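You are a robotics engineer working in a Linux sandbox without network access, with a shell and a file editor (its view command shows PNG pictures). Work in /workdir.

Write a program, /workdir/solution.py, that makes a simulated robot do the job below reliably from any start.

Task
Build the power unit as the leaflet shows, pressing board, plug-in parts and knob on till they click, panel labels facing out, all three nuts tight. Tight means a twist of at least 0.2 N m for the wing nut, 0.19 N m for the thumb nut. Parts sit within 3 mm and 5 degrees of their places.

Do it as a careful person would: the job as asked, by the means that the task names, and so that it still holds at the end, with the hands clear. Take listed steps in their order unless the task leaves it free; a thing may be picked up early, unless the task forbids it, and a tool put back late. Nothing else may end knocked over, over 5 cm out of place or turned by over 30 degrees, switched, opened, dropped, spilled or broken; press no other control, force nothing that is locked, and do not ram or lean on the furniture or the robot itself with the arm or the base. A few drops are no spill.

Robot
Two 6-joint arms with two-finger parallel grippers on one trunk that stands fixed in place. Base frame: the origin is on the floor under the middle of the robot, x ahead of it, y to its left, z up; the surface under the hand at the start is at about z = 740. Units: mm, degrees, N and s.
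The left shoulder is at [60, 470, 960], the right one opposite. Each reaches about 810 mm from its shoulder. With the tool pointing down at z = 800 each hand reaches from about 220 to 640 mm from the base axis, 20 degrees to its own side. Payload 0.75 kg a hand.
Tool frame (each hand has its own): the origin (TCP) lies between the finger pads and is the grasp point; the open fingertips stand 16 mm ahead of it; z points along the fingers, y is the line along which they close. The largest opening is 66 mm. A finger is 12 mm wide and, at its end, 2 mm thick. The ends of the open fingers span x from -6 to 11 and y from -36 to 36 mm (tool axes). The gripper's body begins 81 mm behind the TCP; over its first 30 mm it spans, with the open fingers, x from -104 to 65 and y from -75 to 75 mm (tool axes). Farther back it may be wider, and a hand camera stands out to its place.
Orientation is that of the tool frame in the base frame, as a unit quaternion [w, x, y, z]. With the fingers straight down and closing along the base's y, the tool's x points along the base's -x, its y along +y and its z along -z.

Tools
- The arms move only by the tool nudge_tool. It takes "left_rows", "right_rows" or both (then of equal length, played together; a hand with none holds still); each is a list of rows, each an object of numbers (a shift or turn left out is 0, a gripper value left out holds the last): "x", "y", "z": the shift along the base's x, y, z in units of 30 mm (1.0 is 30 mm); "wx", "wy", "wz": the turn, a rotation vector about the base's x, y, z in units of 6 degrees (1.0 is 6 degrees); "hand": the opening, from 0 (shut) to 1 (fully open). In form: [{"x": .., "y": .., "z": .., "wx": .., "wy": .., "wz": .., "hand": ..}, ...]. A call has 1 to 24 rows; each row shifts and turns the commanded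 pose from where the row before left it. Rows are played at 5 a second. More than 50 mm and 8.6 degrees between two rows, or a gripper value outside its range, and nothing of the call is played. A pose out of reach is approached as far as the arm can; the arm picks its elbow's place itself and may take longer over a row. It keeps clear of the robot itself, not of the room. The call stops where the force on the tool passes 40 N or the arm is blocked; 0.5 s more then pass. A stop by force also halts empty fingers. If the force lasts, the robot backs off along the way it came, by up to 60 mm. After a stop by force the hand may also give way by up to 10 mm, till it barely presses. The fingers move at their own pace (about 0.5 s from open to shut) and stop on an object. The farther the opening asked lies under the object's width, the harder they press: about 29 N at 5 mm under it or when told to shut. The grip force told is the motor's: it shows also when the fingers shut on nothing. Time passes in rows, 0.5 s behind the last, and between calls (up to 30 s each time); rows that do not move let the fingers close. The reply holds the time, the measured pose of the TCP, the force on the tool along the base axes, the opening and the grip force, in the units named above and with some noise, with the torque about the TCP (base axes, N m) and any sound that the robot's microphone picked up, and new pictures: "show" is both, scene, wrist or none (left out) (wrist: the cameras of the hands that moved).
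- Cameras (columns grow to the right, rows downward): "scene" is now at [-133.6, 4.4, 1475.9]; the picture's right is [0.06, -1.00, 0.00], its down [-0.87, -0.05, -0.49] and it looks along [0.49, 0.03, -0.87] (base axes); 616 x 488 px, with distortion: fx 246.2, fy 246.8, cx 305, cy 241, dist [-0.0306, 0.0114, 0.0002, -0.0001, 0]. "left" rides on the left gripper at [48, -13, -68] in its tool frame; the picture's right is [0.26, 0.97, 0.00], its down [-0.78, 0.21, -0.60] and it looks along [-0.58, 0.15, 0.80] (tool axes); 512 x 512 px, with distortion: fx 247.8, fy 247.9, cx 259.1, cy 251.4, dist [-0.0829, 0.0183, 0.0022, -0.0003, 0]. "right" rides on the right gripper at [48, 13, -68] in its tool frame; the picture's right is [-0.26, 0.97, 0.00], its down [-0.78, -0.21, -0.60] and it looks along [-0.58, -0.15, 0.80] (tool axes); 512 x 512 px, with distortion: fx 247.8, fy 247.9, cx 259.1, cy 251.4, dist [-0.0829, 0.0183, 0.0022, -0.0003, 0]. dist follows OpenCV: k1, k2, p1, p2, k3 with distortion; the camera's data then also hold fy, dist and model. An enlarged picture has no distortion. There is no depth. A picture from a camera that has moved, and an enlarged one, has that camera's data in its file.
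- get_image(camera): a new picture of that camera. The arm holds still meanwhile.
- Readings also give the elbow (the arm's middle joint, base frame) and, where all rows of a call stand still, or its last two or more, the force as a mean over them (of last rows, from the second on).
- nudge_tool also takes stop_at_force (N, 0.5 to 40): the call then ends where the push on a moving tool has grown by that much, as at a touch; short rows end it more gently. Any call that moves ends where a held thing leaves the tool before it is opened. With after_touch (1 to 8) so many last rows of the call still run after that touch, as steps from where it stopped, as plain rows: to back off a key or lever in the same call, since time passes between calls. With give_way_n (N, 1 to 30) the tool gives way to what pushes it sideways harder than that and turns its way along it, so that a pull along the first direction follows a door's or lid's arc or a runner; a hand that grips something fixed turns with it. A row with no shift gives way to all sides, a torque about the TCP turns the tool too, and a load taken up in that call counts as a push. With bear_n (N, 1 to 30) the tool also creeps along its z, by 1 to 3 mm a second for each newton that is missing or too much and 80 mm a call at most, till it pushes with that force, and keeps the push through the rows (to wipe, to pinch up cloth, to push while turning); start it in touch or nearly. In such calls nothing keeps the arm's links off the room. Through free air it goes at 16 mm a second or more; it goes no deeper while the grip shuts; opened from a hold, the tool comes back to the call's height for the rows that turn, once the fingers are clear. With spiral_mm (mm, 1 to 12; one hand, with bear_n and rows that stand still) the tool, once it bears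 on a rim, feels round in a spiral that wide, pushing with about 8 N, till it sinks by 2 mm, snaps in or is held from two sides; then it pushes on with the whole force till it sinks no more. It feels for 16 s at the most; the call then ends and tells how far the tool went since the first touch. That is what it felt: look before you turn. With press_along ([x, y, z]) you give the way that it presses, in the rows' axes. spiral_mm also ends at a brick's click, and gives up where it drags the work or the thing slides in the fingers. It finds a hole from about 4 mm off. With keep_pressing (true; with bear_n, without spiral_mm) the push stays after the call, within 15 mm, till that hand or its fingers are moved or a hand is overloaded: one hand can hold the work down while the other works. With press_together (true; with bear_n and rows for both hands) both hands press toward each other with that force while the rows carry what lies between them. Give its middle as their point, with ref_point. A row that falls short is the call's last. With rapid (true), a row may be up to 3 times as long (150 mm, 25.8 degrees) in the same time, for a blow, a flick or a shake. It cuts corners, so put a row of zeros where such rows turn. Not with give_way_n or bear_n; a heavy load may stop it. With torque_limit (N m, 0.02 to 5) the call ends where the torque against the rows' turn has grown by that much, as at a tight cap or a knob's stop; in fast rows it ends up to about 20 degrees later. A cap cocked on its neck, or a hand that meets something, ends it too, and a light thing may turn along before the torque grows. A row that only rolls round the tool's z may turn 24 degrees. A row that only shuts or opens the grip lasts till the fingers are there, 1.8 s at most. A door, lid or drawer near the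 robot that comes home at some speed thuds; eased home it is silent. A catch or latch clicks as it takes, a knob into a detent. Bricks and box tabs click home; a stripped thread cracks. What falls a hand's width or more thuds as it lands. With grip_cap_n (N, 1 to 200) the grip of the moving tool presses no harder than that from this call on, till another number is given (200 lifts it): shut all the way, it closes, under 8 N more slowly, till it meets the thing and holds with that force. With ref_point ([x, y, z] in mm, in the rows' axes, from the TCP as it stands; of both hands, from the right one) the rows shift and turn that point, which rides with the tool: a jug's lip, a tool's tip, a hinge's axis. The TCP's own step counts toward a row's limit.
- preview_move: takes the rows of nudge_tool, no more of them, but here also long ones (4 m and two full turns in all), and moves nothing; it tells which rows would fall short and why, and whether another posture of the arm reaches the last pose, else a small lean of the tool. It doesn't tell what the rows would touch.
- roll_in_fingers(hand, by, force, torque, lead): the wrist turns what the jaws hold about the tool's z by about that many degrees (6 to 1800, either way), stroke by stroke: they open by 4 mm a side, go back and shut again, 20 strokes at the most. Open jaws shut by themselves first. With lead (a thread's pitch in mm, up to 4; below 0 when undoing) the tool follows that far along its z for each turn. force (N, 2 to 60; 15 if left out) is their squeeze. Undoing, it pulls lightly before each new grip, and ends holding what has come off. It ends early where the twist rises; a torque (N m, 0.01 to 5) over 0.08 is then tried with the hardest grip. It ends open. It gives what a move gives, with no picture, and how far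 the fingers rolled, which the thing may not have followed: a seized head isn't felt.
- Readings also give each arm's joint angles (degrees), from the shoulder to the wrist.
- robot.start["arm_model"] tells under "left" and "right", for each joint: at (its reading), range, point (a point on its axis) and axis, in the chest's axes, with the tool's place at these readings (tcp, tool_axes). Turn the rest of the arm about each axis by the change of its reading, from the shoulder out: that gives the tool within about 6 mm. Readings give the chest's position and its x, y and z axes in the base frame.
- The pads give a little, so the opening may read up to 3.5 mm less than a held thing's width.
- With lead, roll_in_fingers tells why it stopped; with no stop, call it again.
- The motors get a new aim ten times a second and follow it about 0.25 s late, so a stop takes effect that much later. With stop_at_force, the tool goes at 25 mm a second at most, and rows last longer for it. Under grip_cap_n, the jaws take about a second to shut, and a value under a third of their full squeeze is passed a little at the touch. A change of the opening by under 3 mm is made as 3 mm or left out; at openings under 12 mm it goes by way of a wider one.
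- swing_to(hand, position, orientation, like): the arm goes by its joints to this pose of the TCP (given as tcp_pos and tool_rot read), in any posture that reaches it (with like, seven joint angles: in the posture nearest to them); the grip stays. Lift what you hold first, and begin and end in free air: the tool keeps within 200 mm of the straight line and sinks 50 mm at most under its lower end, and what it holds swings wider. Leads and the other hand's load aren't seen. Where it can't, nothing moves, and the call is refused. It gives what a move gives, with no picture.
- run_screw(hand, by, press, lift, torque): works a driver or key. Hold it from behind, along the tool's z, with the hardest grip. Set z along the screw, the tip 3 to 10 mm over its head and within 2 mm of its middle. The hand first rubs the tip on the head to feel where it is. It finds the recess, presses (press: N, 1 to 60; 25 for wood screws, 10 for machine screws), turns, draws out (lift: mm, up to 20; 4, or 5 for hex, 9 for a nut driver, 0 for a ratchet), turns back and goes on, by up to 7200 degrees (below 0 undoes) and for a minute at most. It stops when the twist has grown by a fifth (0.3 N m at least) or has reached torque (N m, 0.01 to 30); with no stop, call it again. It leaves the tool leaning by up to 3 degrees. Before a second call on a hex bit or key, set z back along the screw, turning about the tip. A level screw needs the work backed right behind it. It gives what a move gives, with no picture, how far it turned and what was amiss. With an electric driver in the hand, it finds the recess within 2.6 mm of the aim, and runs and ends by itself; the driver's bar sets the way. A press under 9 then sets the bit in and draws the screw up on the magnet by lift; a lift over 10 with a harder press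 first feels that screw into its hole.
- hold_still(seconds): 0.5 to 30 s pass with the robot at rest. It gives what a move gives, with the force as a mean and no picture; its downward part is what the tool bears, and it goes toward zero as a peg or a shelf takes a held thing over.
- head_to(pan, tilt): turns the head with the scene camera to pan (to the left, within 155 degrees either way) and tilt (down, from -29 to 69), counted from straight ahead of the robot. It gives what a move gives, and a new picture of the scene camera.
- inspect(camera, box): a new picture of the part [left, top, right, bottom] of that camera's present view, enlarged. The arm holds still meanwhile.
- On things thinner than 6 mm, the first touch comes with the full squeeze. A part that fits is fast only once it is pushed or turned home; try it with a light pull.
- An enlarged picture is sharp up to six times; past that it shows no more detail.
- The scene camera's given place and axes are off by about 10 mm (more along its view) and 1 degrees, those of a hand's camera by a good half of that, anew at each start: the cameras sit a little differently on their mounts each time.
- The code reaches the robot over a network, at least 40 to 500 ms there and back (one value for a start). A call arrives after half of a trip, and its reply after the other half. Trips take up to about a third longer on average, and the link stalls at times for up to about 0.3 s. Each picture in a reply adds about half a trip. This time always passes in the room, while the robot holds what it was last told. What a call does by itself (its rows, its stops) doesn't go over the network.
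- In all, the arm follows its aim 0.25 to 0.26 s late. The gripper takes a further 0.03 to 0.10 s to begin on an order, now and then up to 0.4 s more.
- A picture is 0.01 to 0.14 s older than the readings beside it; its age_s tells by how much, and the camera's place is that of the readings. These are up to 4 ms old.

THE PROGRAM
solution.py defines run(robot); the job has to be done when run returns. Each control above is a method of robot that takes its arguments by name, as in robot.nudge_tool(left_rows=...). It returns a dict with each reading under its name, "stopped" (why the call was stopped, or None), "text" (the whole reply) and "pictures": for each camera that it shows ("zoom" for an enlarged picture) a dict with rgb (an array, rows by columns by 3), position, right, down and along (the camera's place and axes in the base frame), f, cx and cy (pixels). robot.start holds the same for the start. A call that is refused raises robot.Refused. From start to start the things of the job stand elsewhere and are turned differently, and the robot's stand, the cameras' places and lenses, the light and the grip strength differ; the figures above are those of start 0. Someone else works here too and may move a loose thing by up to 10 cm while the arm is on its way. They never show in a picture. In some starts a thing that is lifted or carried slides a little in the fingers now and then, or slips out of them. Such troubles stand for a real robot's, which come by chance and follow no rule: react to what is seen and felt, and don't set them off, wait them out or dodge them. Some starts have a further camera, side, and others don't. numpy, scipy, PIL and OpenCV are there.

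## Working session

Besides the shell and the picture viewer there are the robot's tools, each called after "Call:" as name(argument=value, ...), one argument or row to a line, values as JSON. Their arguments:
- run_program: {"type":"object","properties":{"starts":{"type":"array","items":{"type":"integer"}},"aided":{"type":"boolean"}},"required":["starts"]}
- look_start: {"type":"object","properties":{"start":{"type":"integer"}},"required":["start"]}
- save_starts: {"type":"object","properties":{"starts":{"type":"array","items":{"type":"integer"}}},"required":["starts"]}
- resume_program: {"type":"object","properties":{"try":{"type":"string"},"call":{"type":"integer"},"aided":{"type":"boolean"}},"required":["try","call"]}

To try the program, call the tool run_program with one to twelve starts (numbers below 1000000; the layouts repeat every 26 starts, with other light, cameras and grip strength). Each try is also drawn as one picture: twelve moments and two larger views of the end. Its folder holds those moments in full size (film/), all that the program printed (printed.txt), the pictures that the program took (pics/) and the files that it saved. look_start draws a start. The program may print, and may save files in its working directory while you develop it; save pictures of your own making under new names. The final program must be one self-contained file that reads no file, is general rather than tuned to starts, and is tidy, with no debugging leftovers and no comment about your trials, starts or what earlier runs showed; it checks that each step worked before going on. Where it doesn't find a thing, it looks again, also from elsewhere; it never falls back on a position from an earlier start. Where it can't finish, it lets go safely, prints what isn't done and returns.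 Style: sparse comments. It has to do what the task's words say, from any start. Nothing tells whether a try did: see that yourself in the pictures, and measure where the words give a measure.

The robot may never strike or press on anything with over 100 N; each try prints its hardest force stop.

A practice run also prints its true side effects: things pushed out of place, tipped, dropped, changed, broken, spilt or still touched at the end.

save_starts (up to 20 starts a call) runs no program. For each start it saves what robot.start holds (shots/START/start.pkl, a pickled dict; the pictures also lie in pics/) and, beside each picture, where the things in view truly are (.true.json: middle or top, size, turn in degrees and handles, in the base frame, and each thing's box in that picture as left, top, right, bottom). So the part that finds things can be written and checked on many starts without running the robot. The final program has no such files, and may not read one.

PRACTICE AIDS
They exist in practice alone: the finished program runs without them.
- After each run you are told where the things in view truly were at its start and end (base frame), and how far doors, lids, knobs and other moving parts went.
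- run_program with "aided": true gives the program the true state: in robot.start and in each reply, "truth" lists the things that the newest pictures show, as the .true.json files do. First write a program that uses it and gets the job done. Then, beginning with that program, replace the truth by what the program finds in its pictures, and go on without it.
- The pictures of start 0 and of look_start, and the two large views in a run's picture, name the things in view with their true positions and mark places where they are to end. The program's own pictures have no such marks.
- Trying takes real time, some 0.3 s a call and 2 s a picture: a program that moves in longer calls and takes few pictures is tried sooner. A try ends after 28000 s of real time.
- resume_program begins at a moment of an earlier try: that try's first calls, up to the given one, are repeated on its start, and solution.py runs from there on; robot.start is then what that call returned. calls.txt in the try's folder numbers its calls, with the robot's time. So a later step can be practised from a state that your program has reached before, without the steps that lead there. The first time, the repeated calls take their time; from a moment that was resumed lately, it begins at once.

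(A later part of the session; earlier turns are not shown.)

Call:
run_program(
  starts=[8,10,11,13,14,15,16,17,19,21],
  aided=true,
)

```text
start 8: the program ran to its end; ended at 2266 s after 1794 calls; force stops 0; side effects: none; picture: runs/037_start8/film.png
truly, at the start (base frame, mm): unit chassis middle [441.0, 311.0, 781.0], turned -87.0 degrees; white transformer seat middle [274.0, 412.0, 747.0], turned -23.0 degrees; ring transformer middle [256.0, 318.0, 755.0], turned -91.0 degrees; clamp disc middle [256.0, 212.0, 744.0], turned -78.0 degrees; case fan middle [455.0, -231.0, 765.0], turned -39.0 degrees; white front panel middle [490.0, 605.0, 775.0], turned -90.0 degrees; black rear panel middle [530.0, 605.0, 775.0], turned -90.0 degrees; unit lid middle [368.0, 636.0, 753.0], turned -96.0 degrees; main board middle [544.0, 71.0, 752.0], turned -83.0 degrees; blue capacitor middle [589.0, 294.0, 752.0], turned -141.0 degrees; blue capacitor middle [387.0, 48.0, 752.0], turned -7.0 degrees; yellow choke middle [582.0, -65.0, 751.0], turned 65.0 degrees; red relay middle [286.0, -169.0, 751.0], turned 116.0 degrees; black heat sink middle [649.0, -62.0, 756.0], turned 53.0 degrees; white fuse middle [276.0, 75.0, 755.0], turned -90.0 degrees; white fuse middle [312.0, 75.0, 755.0], turned -90.0 degrees
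truly, at the end (base frame, mm): unit chassis middle [436.0, 312.0, 781.0], turned -85.0 degrees; ring transformer middle [478.0, 395.0, 764.0], turned -131.0 degrees; white front panel middle [375.0, 309.0, 777.0], turned -85.0 degrees; black rear panel middle [525.0, 320.0, 777.0], turned -85.0 degrees; unit lid middle [450.0, 312.0, 821.0], turned -85.0 degrees; main board middle [453.0, 274.0, 764.0], turned -85.0 degrees; black heat sink middle [496.0, 243.0, 770.0], turned 95.0 degrees; thumb nut middle [460.0, 188.0, 817.0], turned 174.0 degrees; thumb nut middle [440.0, 439.0, 817.0], turned 85.0 degrees; orange knob middle [407.0, 239.0, 822.0], turned -26.0 degrees; green terminal plug middle [358.0, 236.0, 758.0], turned -85.0 degrees

start 10: the program ran to its end; ended at 2947 s after 1943 calls; force stops 1, the hardest at 45 N; side effects: none; picture: runs/037_start10/film.png
truly, at the start (base frame, mm): unit chassis middle [443.0, 122.0, 781.0], turned -90.0 degrees; white transformer seat middle [277.0, 231.0, 747.0], turned 6.0 degrees; ring transformer middle [267.0, 122.0, 755.0], turned 108.0 degrees; clamp disc middle [295.0, 39.0, 744.0], turned -174.0 degrees; case fan middle [328.0, -214.0, 765.0], turned -7.0 degrees; white front panel middle [490.0, 405.0, 775.0], turned -90.0 degrees; black rear panel middle [530.0, 405.0, 775.0], turned -90.0 degrees; unit lid middle [335.0, 429.0, 753.0], turned -77.0 degrees; main board middle [477.0, -140.0, 752.0], turned -92.0 degrees; blue capacitor middle [299.0, -43.0, 752.0], turned -16.0 degrees; blue capacitor middle [597.0, -43.0, 752.0], turned 21.0 degrees; yellow choke middle [278.0, -304.0, 751.0], turned 66.0 degrees; red relay middle [536.0, -321.0, 751.0], turned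 -102.0 degrees; black heat sink middle [609.0, -257.0, 756.0], turned -92.0 degrees; white fuse middle [276.0, -125.0, 755.0], turned -90.0 degrees; white fuse middle [312.0, -125.0, 755.0], turned -90.0 degrees
truly, at the end (base frame, mm): unit chassis middle [405.0, 96.0, 781.0], turned -106.0 degrees; white front panel middle [346.0, 114.0, 777.0], turned -106.0 degrees; unit lid middle [418.0, 92.0, 821.0], turned -106.0 degrees; thumb nut middle [454.0, 213.0, 817.0], turned 44.0 degrees; thumb nut middle [383.0, -29.0, 817.0], turned -55.0 degrees; orange knob middle [353.0, 38.0, 822.0], turned -14.0 degrees; green terminal plug middle [305.0, 52.0, 758.0], turned -106.0 degrees

start 11: the program ran to its end; ended at 1512 s after 1233 calls; force stops 0; side effects: wj knob is still touched; picture: runs/037_start11/film.png
truly, at the start (base frame, mm): unit chassis middle [531.0, 207.0, 781.0], turned -89.0 degrees; white transformer seat middle [318.0, 391.0, 747.0], turned -90.0 degrees; ring transformer middle [373.0, 263.0, 755.0], turned -85.0 degrees; clamp disc middle [366.0, 154.0, 744.0], turned -71.0 degrees; case fan middle [574.0, -235.0, 765.0], turned -1.0 degrees; white front panel middle [540.0, 555.0, 775.0], turned -90.0 degrees; black rear panel middle [580.0, 555.0, 775.0], turned -90.0 degrees; unit lid middle [356.0, 594.0, 753.0], turned -90.0 degrees; main board middle [434.0, -177.0, 752.0], turned -177.0 degrees; blue capacitor middle [300.0, -140.0, 752.0], turned 77.0 degrees; blue capacitor middle [643.0, -226.0, 752.0], turned -90.0 degrees; yellow choke middle [426.0, 10.0, 751.0], turned 152.0 degrees; red relay middle [310.0, -64.0, 751.0], turned 73.0 degrees; black heat sink middle [612.0, -122.0,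 756.0], turned -93.0 degrees; white fuse middle [326.0, 25.0, 755.0], turned -90.0 degrees; white fuse middle [362.0, 25.0, 755.0], turned -90.0 degrees
truly, at the end (base frame, mm): unit chassis middle [506.0, 270.0, 781.0], turned -105.0 degrees; white transformer seat middle [574.0, 334.0, 753.0], turned -156.0 degrees; ring transformer middle [573.0, 334.0, 764.0], turned -146.0 degrees; clamp disc middle [575.0, 334.0, 783.0], turned -90.0 degrees; case fan middle [503.0, 353.0, 771.0], turned -105.0 degrees; white front panel middle [447.0, 285.0, 777.0], turned -105.0 degrees; black rear panel middle [593.0, 246.0, 777.0], turned -105.0 degrees; unit lid middle [519.0, 266.0, 821.0], turned -105.0 degrees; main board middle [509.0, 228.0, 764.0], turned -106.0 degrees; blue capacitor middle [525.0, 275.0, 776.0], turned -106.0 degrees; blue capacitor middle [562.0, 265.0, 776.0], turned -106.0 degrees; yellow choke middle [486.0, 284.0, 765.0], turned -106.0 degrees; red relay middle [471.0, 245.0, 770.0], turned -105.0 degrees; black heat sink middle [539.0, 184.0, 770.0], turned -106.0 degrees; white fuse middle [459.0, 197.0, 766.0], turned -106.0 degrees; white fuse middle [490.0, 189.0, 766.0], turned -106.0 degrees

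start 13: the program ran to its end; ended at 1459 s after 986 calls; force stops 0; side effects: wj choke is still touched; picture: runs/037_start13/film.png
truly, at the start (base frame, mm): unit chassis middle [562.0, 141.0, 781.0], turned -96.0 degrees; white transformer seat middle [369.0, 273.0, 747.0], turned -96.0 degrees; ring transformer middle [381.0, 171.0, 755.0], turned -111.0 degrees; clamp disc middle [395.0, 65.0, 744.0], turned -84.0 degrees; case fan middle [451.0, -237.0, 765.0], turned 143.0 degrees; white front panel middle [590.0, 455.0, 775.0], turned -90.0 degrees; black rear panel middle [630.0, 455.0, 775.0], turned -90.0 degrees; unit lid middle [446.0, 472.0, 753.0], turned -77.0 degrees; main board middle [640.0, -93.0, 752.0], turned -92.0 degrees; blue capacitor middle [524.0, -197.0, 752.0], turned 62.0 degrees; blue capacitor middle [484.0, -330.0, 752.0], turned 10.0 degrees; yellow choke middle [382.0, -178.0, 751.0], turned 122.0 degrees; red relay middle [357.0, -299.0, 751.0], turned 42.0 degrees; black heat sink middle [679.0, -244.0, 756.0], turned -149.0 degrees; white fuse middle [376.0, -75.0, 755.0], turned -90.0 degrees; white fuse middle [412.0, -75.0, 755.0], turned -90.0 degrees
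truly, at the end (base frame, mm): unit chassis middle [501.0, 170.0, 781.0], turned -67.0 degrees; white transformer seat middle [515.0, 263.0, 753.0], turned -169.0 degrees; ring transformer middle [516.0, 262.0, 764.0], turned 144.0 degrees; clamp disc middle [515.0, 262.0, 783.0], turned -76.0 degrees; case fan middle [451.0, -237.0, 765.0], turned 143.0 degrees; white front panel middle [590.0, 455.0, 775.0], turned -90.0 degrees; black rear panel middle [630.0, 455.0, 775.0], turned -90.0 degrees; unit lid middle [446.0, 472.0, 753.0], turned -77.0 degrees; main board middle [530.0, 139.0, 764.0], turned -66.0 degrees; blue capacitor middle [524.0, -197.0, 752.0], turned 62.0 degrees; blue capacitor middle [484.0, -330.0, 752.0], turned 10.0 degrees; yellow choke middle [480.0, 167.0, 834.0], turned -81.0 degrees; red relay middle [357.0, -299.0, 751.0], turned 42.0 degrees; black heat sink middle [679.0, -244.0, 756.0], turned -149.0 degrees; white fuse middle [376.0, -75.0, 755.0], turned -90.0 degrees; white fuse middle [412.0, -75.0, 755.0], turned -90.0 degrees

start 14: the program ran to its end; ended at 1145 s after 891 calls; force stops 0; side effects: wj terminal is still touched; picture: runs/037_start14/film.png
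truly, at the start (base frame, mm): unit chassis middle [460.0, 299.0, 781.0], turned -74.0 degrees; white transformer seat middle [275.0, 427.0, 747.0], turned -82.0 degrees; ring transformer middle [262.0, 334.0, 755.0], turned -83.0 degrees; clamp disc middle [290.0, 252.0, 744.0], turned -93.0 degrees; case fan middle [336.0, -176.0, 765.0], turned -152.0 degrees; white front panel middle [490.0, 605.0, 775.0], turned -90.0 degrees; black rear panel middle [530.0, 605.0, 775.0], turned -90.0 degrees; unit lid middle [342.0, 685.0, 753.0], turned -82.0 degrees; main board middle [571.0, 29.0, 752.0], turned -99.0 degrees; blue capacitor middle [333.0, -81.0, 752.0], turned -27.0 degrees; blue capacitor middle [395.0, -157.0, 752.0], turned 63.0 degrees; yellow choke middle [416.0, 50.0, 751.0], turned 131.0 degrees; red relay middle [443.0, -243.0, 751.0], turned 133.0 degrees; black heat sink middle [229.0, 85.0, 756.0], turned -75.0 degrees; white fuse middle [276.0, 75.0, 755.0], turned -90.0 degrees; white fuse middle [312.0, 75.0, 755.0], turned -90.0 degrees
truly, at the end (base frame, mm): unit chassis middle [459.0, 299.0, 781.0], turned -74.0 degrees; white transformer seat middle [484.0, 389.0, 753.0], turned -88.0 degrees; ring transformer middle [484.0, 389.0, 764.0], turned -88.0 degrees; clamp disc middle [483.0, 389.0, 783.0], turned -71.0 degrees; case fan middle [336.0, -176.0, 765.0], turned -152.0 degrees; white front panel middle [490.0, 605.0, 775.0], turned -90.0 degrees; black rear panel middle [530.0, 605.0, 775.0], turned -90.0 degrees; unit lid middle [342.0, 685.0, 753.0], turned -82.0 degrees; main board middle [484.0, 264.0, 764.0], turned -74.0 degrees; blue capacitor middle [472.0, 313.0, 776.0], turned -74.0 degrees; blue capacitor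 middle [508.0, 324.0, 776.0], turned -74.0 degrees; yellow choke middle [434.0, 300.0, 765.0], turned -74.0 degrees; red relay middle [442.0, 258.0, 770.0], turned -74.0 degrees; black heat sink middle [532.0, 243.0, 770.0], turned 106.0 degrees; white fuse middle [457.0, 212.0, 766.0], turned -74.0 degrees; white fuse middle [488.0, 221.0, 766.0], turned -74.0 degrees

start 15: the program ran to its end; ended at 2367 s after 1533 calls; force stops 0; side effects: wj unit nut2 is still touched; picture: runs/037_start15/film.png
truly, at the start (base frame, mm): unit chassis middle [486.0, 202.0, 781.0], turned -81.0 degrees; white transformer seat middle [269.0, 342.0, 747.0], turned -75.0 degrees; ring transformer middle [283.0, 230.0, 755.0], turned -98.0 degrees; clamp disc middle [253.0, 147.0, 744.0], turned 144.0 degrees; case fan middle [457.0, -166.0, 765.0], turned 76.0 degrees; white front panel middle [490.0, 505.0, 775.0], turned -90.0 degrees; black rear panel middle [530.0, 505.0, 775.0], turned -90.0 degrees; unit lid middle [358.0, 537.0, 753.0], turned 95.0 degrees; main board middle [598.0, -86.0, 752.0], turned 57.0 degrees; blue capacitor middle [388.0, -144.0, 752.0], turned 129.0 degrees; blue capacitor middle [287.0, -208.0, 752.0], turned 7.0 degrees; yellow choke middle [318.0, -344.0, 751.0], turned -73.0 degrees; red relay middle [349.0, -205.0, 751.0], turned 13.0 degrees; black heat sink middle [356.0, -275.0, 756.0], turned 96.0 degrees; white fuse middle [276.0, -25.0, 755.0], turned -90.0 degrees; white fuse middle [312.0, -25.0, 755.0], turned -90.0 degrees
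truly, at the end (base frame, mm): unit chassis middle [450.0, 221.0, 781.0], turned -97.0 degrees; white transformer seat middle [507.0, 294.0, 753.0], turned -113.0 degrees; ring transformer middle [507.0, 294.0, 764.0], turned -129.0 degrees; clamp disc middle [508.0, 295.0, 783.0], turned 132.0 degrees; case fan middle [434.0, 303.0, 771.0], turned -98.0 degrees; white front panel middle [389.0, 228.0, 777.0], turned -97.0 degrees; black rear panel middle [539.0, 210.0, 777.0], turned -97.0 degrees; unit lid middle [464.0, 218.0, 821.0], turned -97.0 degrees; main board middle [459.0, 179.0, 764.0], turned -97.0 degrees; blue capacitor middle [467.0, 229.0, 776.0], turned -97.0 degrees; blue capacitor middle [504.0, 224.0, 776.0], turned -97.0 degrees; yellow choke middle [427.0, 231.0, 765.0], turned -97.0 degrees; red relay middle [418.0, 190.0, 770.0], turned -97.0 degrees; black heat sink middle [495.0, 141.0, 770.0], turned 84.0 degrees; thumb nut middle [479.0, 344.0, 817.0], turned 11.0 degrees; thumb nut middle [384.0, 66.0, 859.0], turned 9.0 degrees

start 16: the program ran to its end; ended at 3030 s after 2031 calls; force stops 0; side effects: none; picture: runs/037_start16/film.png
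truly, at the start (base frame, mm): unit chassis middle [496.0, 100.0, 781.0], turned -90.0 degrees; white transformer seat middle [334.0, 218.0, 747.0], turned -103.0 degrees; ring transformer middle [315.0, 113.0, 755.0], turned -97.0 degrees; clamp disc middle [344.0, 42.0, 744.0], turned -87.0 degrees; case fan middle [549.0, -405.0, 765.0], turned 7.0 degrees; white front panel middle [540.0, 405.0, 775.0], turned -90.0 degrees; black rear panel middle [580.0, 405.0, 775.0], turned -90.0 degrees; unit lid middle [410.0, 435.0, 753.0], turned -103.0 degrees; main board middle [565.0, -145.0, 752.0], turned -90.0 degrees; blue capacitor middle [360.0, -209.0, 752.0], turned -9.0 degrees; blue capacitor middle [301.0, -23.0, 752.0], turned -48.0 degrees; yellow choke middle [412.0, -273.0, 751.0], turned 88.0 degrees; red relay middle [423.0, -112.0, 751.0], turned -40.0 degrees; black heat sink middle [659.0, -306.0, 756.0], turned 110.0 degrees; white fuse middle [326.0, -125.0, 755.0], turned -90.0 degrees; white fuse middle [362.0, -125.0, 755.0], turned -90.0 degrees
truly, at the end (base frame, mm): unit chassis middle [392.0, 115.0, 781.0], turned -107.0 degrees; unit lid middle [407.0, 111.0, 821.0], turned -107.0 degrees; thumb nut middle [368.0, -10.0, 817.0], turned -111.0 degrees; thumb nut middle [443.0, 231.0, 817.0], turned -107.0 degrees

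start 17: the program ran to its end; ended at 165 s after 103 calls; force stops 0; side effects: none; picture: runs/037_start17/film.png
truly, at the start (base frame, mm): unit chassis middle [483.0, 121.0, 781.0], turned -91.0 degrees; white transformer seat middle [319.0, 250.0, 747.0], turned -90.0 degrees; ring transformer middle [446.0, -119.0, 755.0], turned 24.0 degrees; clamp disc middle [297.0, 13.0, 744.0], turned 174.0 degrees; case fan middle [498.0, -370.0, 765.0], turned -140.0 degrees; white front panel middle [540.0, 405.0, 775.0], turned -90.0 degrees; black rear panel middle [580.0, 405.0, 775.0], turned -90.0 degrees; unit lid middle [413.0, 511.0, 753.0], turned -89.0 degrees; main board middle [582.0, -124.0, 752.0], turned -106.0 degrees; blue capacitor middle [641.0, 27.0, 752.0], turned -98.0 degrees; blue capacitor middle [370.0, -435.0, 752.0], turned -67.0 degrees; yellow choke middle [410.0, -316.0, 751.0], turned -124.0 degrees; red relay middle [284.0, -180.0, 751.0], turned 84.0 degrees; black heat sink middle [361.0, -241.0, 756.0], turned -152.0 degrees; white fuse middle [326.0, -125.0, 755.0], turned -90.0 degrees; white fuse middle [362.0, -125.0, 755.0], turned -90.0 degrees
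truly, at the end (base frame, mm): unit chassis middle [483.0, 121.0, 781.0], turned -91.0 degrees; white transformer seat middle [533.0, 199.0, 753.0], turned -107.0 degrees; ring transformer middle [446.0, -119.0, 755.0], turned 24.0 degrees; clamp disc middle [297.0, 13.0, 744.0], turned 174.0 degrees; case fan middle [498.0, -370.0, 765.0], turned -140.0 degrees; white front panel middle [540.0, 405.0, 775.0], turned -90.0 degrees; black rear panel middle [580.0, 405.0, 775.0], turned -90.0 degrees; unit lid middle [413.0, 511.0, 753.0], turned -89.0 degrees; main board middle [582.0, -124.0, 752.0], turned -106.0 degrees; blue capacitor middle [641.0, 27.0, 752.0], turned -98.0 degrees; blue capacitor middle [370.0, -435.0, 752.0], turned -67.0 degrees; yellow choke middle [410.0, -316.0, 751.0], turned -124.0 degrees; red relay middle [284.0, -180.0, 751.0], turned 84.0 degrees; black heat sink middle [361.0, -241.0, 756.0], turned -152.0 degrees; white fuse middle [326.0, -125.0, 755.0], turned -90.0 degrees; white fuse middle [362.0, -125.0, 755.0], turned -90.0 degrees

start 19: the program ran to its end; ended at 183 s after 115 calls; force stops 0; side effects: wj main is still touched; picture: runs/037_start19/film.png
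truly, at the start (base frame, mm): unit chassis middle [446.0, 150.0, 781.0], turned -90.0 degrees; white transformer seat middle [300.0, 163.0, 747.0], turned -92.0 degrees; ring transformer middle [584.0, 228.0, 755.0], turned 2.0 degrees; clamp disc middle [296.0, 84.0, 744.0], turned 11.0 degrees; case fan middle [609.0, -296.0, 765.0], turned -134.0 degrees; white front panel middle [490.0, 455.0, 775.0], turned -90.0 degrees; black rear panel middle [530.0, 455.0, 775.0], turned -90.0 degrees; unit lid middle [352.0, 493.0, 753.0], turned 78.0 degrees; main board middle [526.0, -79.0, 752.0], turned -86.0 degrees; blue capacitor middle [417.0, -150.0, 752.0], turned 167.0 degrees; blue capacitor middle [367.0, -354.0, 752.0], turned -12.0 degrees; yellow choke middle [352.0, -287.0, 751.0], turned -164.0 degrees; red relay middle [460.0, -234.0, 751.0], turned -144.0 degrees; black heat sink middle [258.0, -211.0, 756.0], turned 125.0 degrees; white fuse middle [276.0, -75.0, 755.0], turned -90.0 degrees; white fuse middle [312.0, -75.0, 755.0], turned -90.0 degrees
truly, at the end (base frame, mm): unit chassis middle [446.0, 150.0, 781.0], turned -90.0 degrees; white transformer seat middle [495.0, 230.0, 753.0], turned -93.0 degrees; ring transformer middle [584.0, 228.0, 755.0], turned 2.0 degrees; clamp disc middle [296.0, 84.0, 744.0], turned 11.0 degrees; case fan middle [609.0, -296.0, 765.0], turned -134.0 degrees; white front panel middle [490.0, 455.0, 775.0], turned -90.0 degrees; black rear panel middle [530.0, 455.0, 775.0], turned -90.0 degrees; unit lid middle [352.0, 493.0, 753.0], turned 78.0 degrees; main board middle [424.0, -56.0, 859.0], turned 180.0 degrees; blue capacitor middle [417.0, -150.0, 752.0], turned 167.0 degrees; blue capacitor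 middle [367.0, -354.0, 752.0], turned -12.0 degrees; yellow choke middle [352.0, -287.0, 751.0], turned -164.0 degrees; red relay middle [460.0, -234.0, 751.0], turned -144.0 degrees; black heat sink middle [258.0, -211.0, 756.0], turned 125.0 degrees; white fuse middle [276.0, -75.0, 755.0], turned -90.0 degrees; white fuse middle [312.0, -75.0, 755.0], turned -90.0 degrees

start 21: the program ran to its end; ended at 1115 s after 739 calls; force stops 0; side effects: wj choke is still touched; picture: runs/037_start21/film.png
truly, at the start (base frame, mm): unit chassis middle [476.0, 252.0, 781.0], turned -91.0 degrees; white transformer seat middle [314.0, 355.0, 747.0], turned -93.0 degrees; ring transformer middle [312.0, 274.0, 755.0], turned -154.0 degrees; clamp disc middle [316.0, 174.0, 744.0], turned -50.0 degrees; case fan middle [498.0, -160.0, 765.0], turned 28.0 degrees; white front panel middle [540.0, 555.0, 775.0], turned -90.0 degrees; black rear panel middle [580.0, 555.0, 775.0], turned -90.0 degrees; unit lid middle [361.0, 569.0, 753.0], turned -95.0 degrees; main board middle [633.0, -66.0, 752.0], turned -165.0 degrees; blue capacitor middle [414.0, 68.0, 752.0], turned -44.0 degrees; blue capacitor middle [634.0, 93.0, 752.0], turned -111.0 degrees; yellow choke middle [286.0, -219.0, 751.0], turned 157.0 degrees; red relay middle [432.0, 1.0, 751.0], turned -148.0 degrees; black heat sink middle [341.0, -82.0, 756.0], turned 45.0 degrees; white fuse middle [326.0, 25.0, 755.0], turned -90.0 degrees; white fuse middle [362.0, 25.0, 755.0], turned -90.0 degrees
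truly, at the end (base frame, mm): unit chassis middle [476.0, 252.0, 781.0], turned -91.0 degrees; white transformer seat middle [525.0, 331.0, 753.0], turned -130.0 degrees; ring transformer middle [525.0, 331.0, 764.0], turned 170.0 degrees; clamp disc middle [525.0, 330.0, 783.0], turned -57.0 degrees; case fan middle [498.0, -160.0, 765.0], turned 28.0 degrees; white front panel middle [540.0, 555.0, 775.0], turned -90.0 degrees; black rear panel middle [580.0, 555.0, 775.0], turned -90.0 degrees; unit lid middle [361.0, 569.0, 753.0], turned -95.0 degrees; main board middle [489.0, 212.0, 764.0], turned -91.0 degrees; blue capacitor middle [414.0, 68.0, 752.0], turned -44.0 degrees; blue capacitor middle [634.0, 93.0, 752.0], turned -111.0 degrees; yellow choke middle [456.0, 261.0, 837.0], turned -104.0 degrees; red relay middle [608.0, -344.0, 751.0], turned -150.0 degrees; black heat sink middle [381.0, -304.0, 756.0], turned 30.0 degrees; white fuse middle [326.0, 25.0, 755.0], turned -90.0 degrees; white fuse middle [362.0, 25.0, 755.0], turned -90.0 degrees
```

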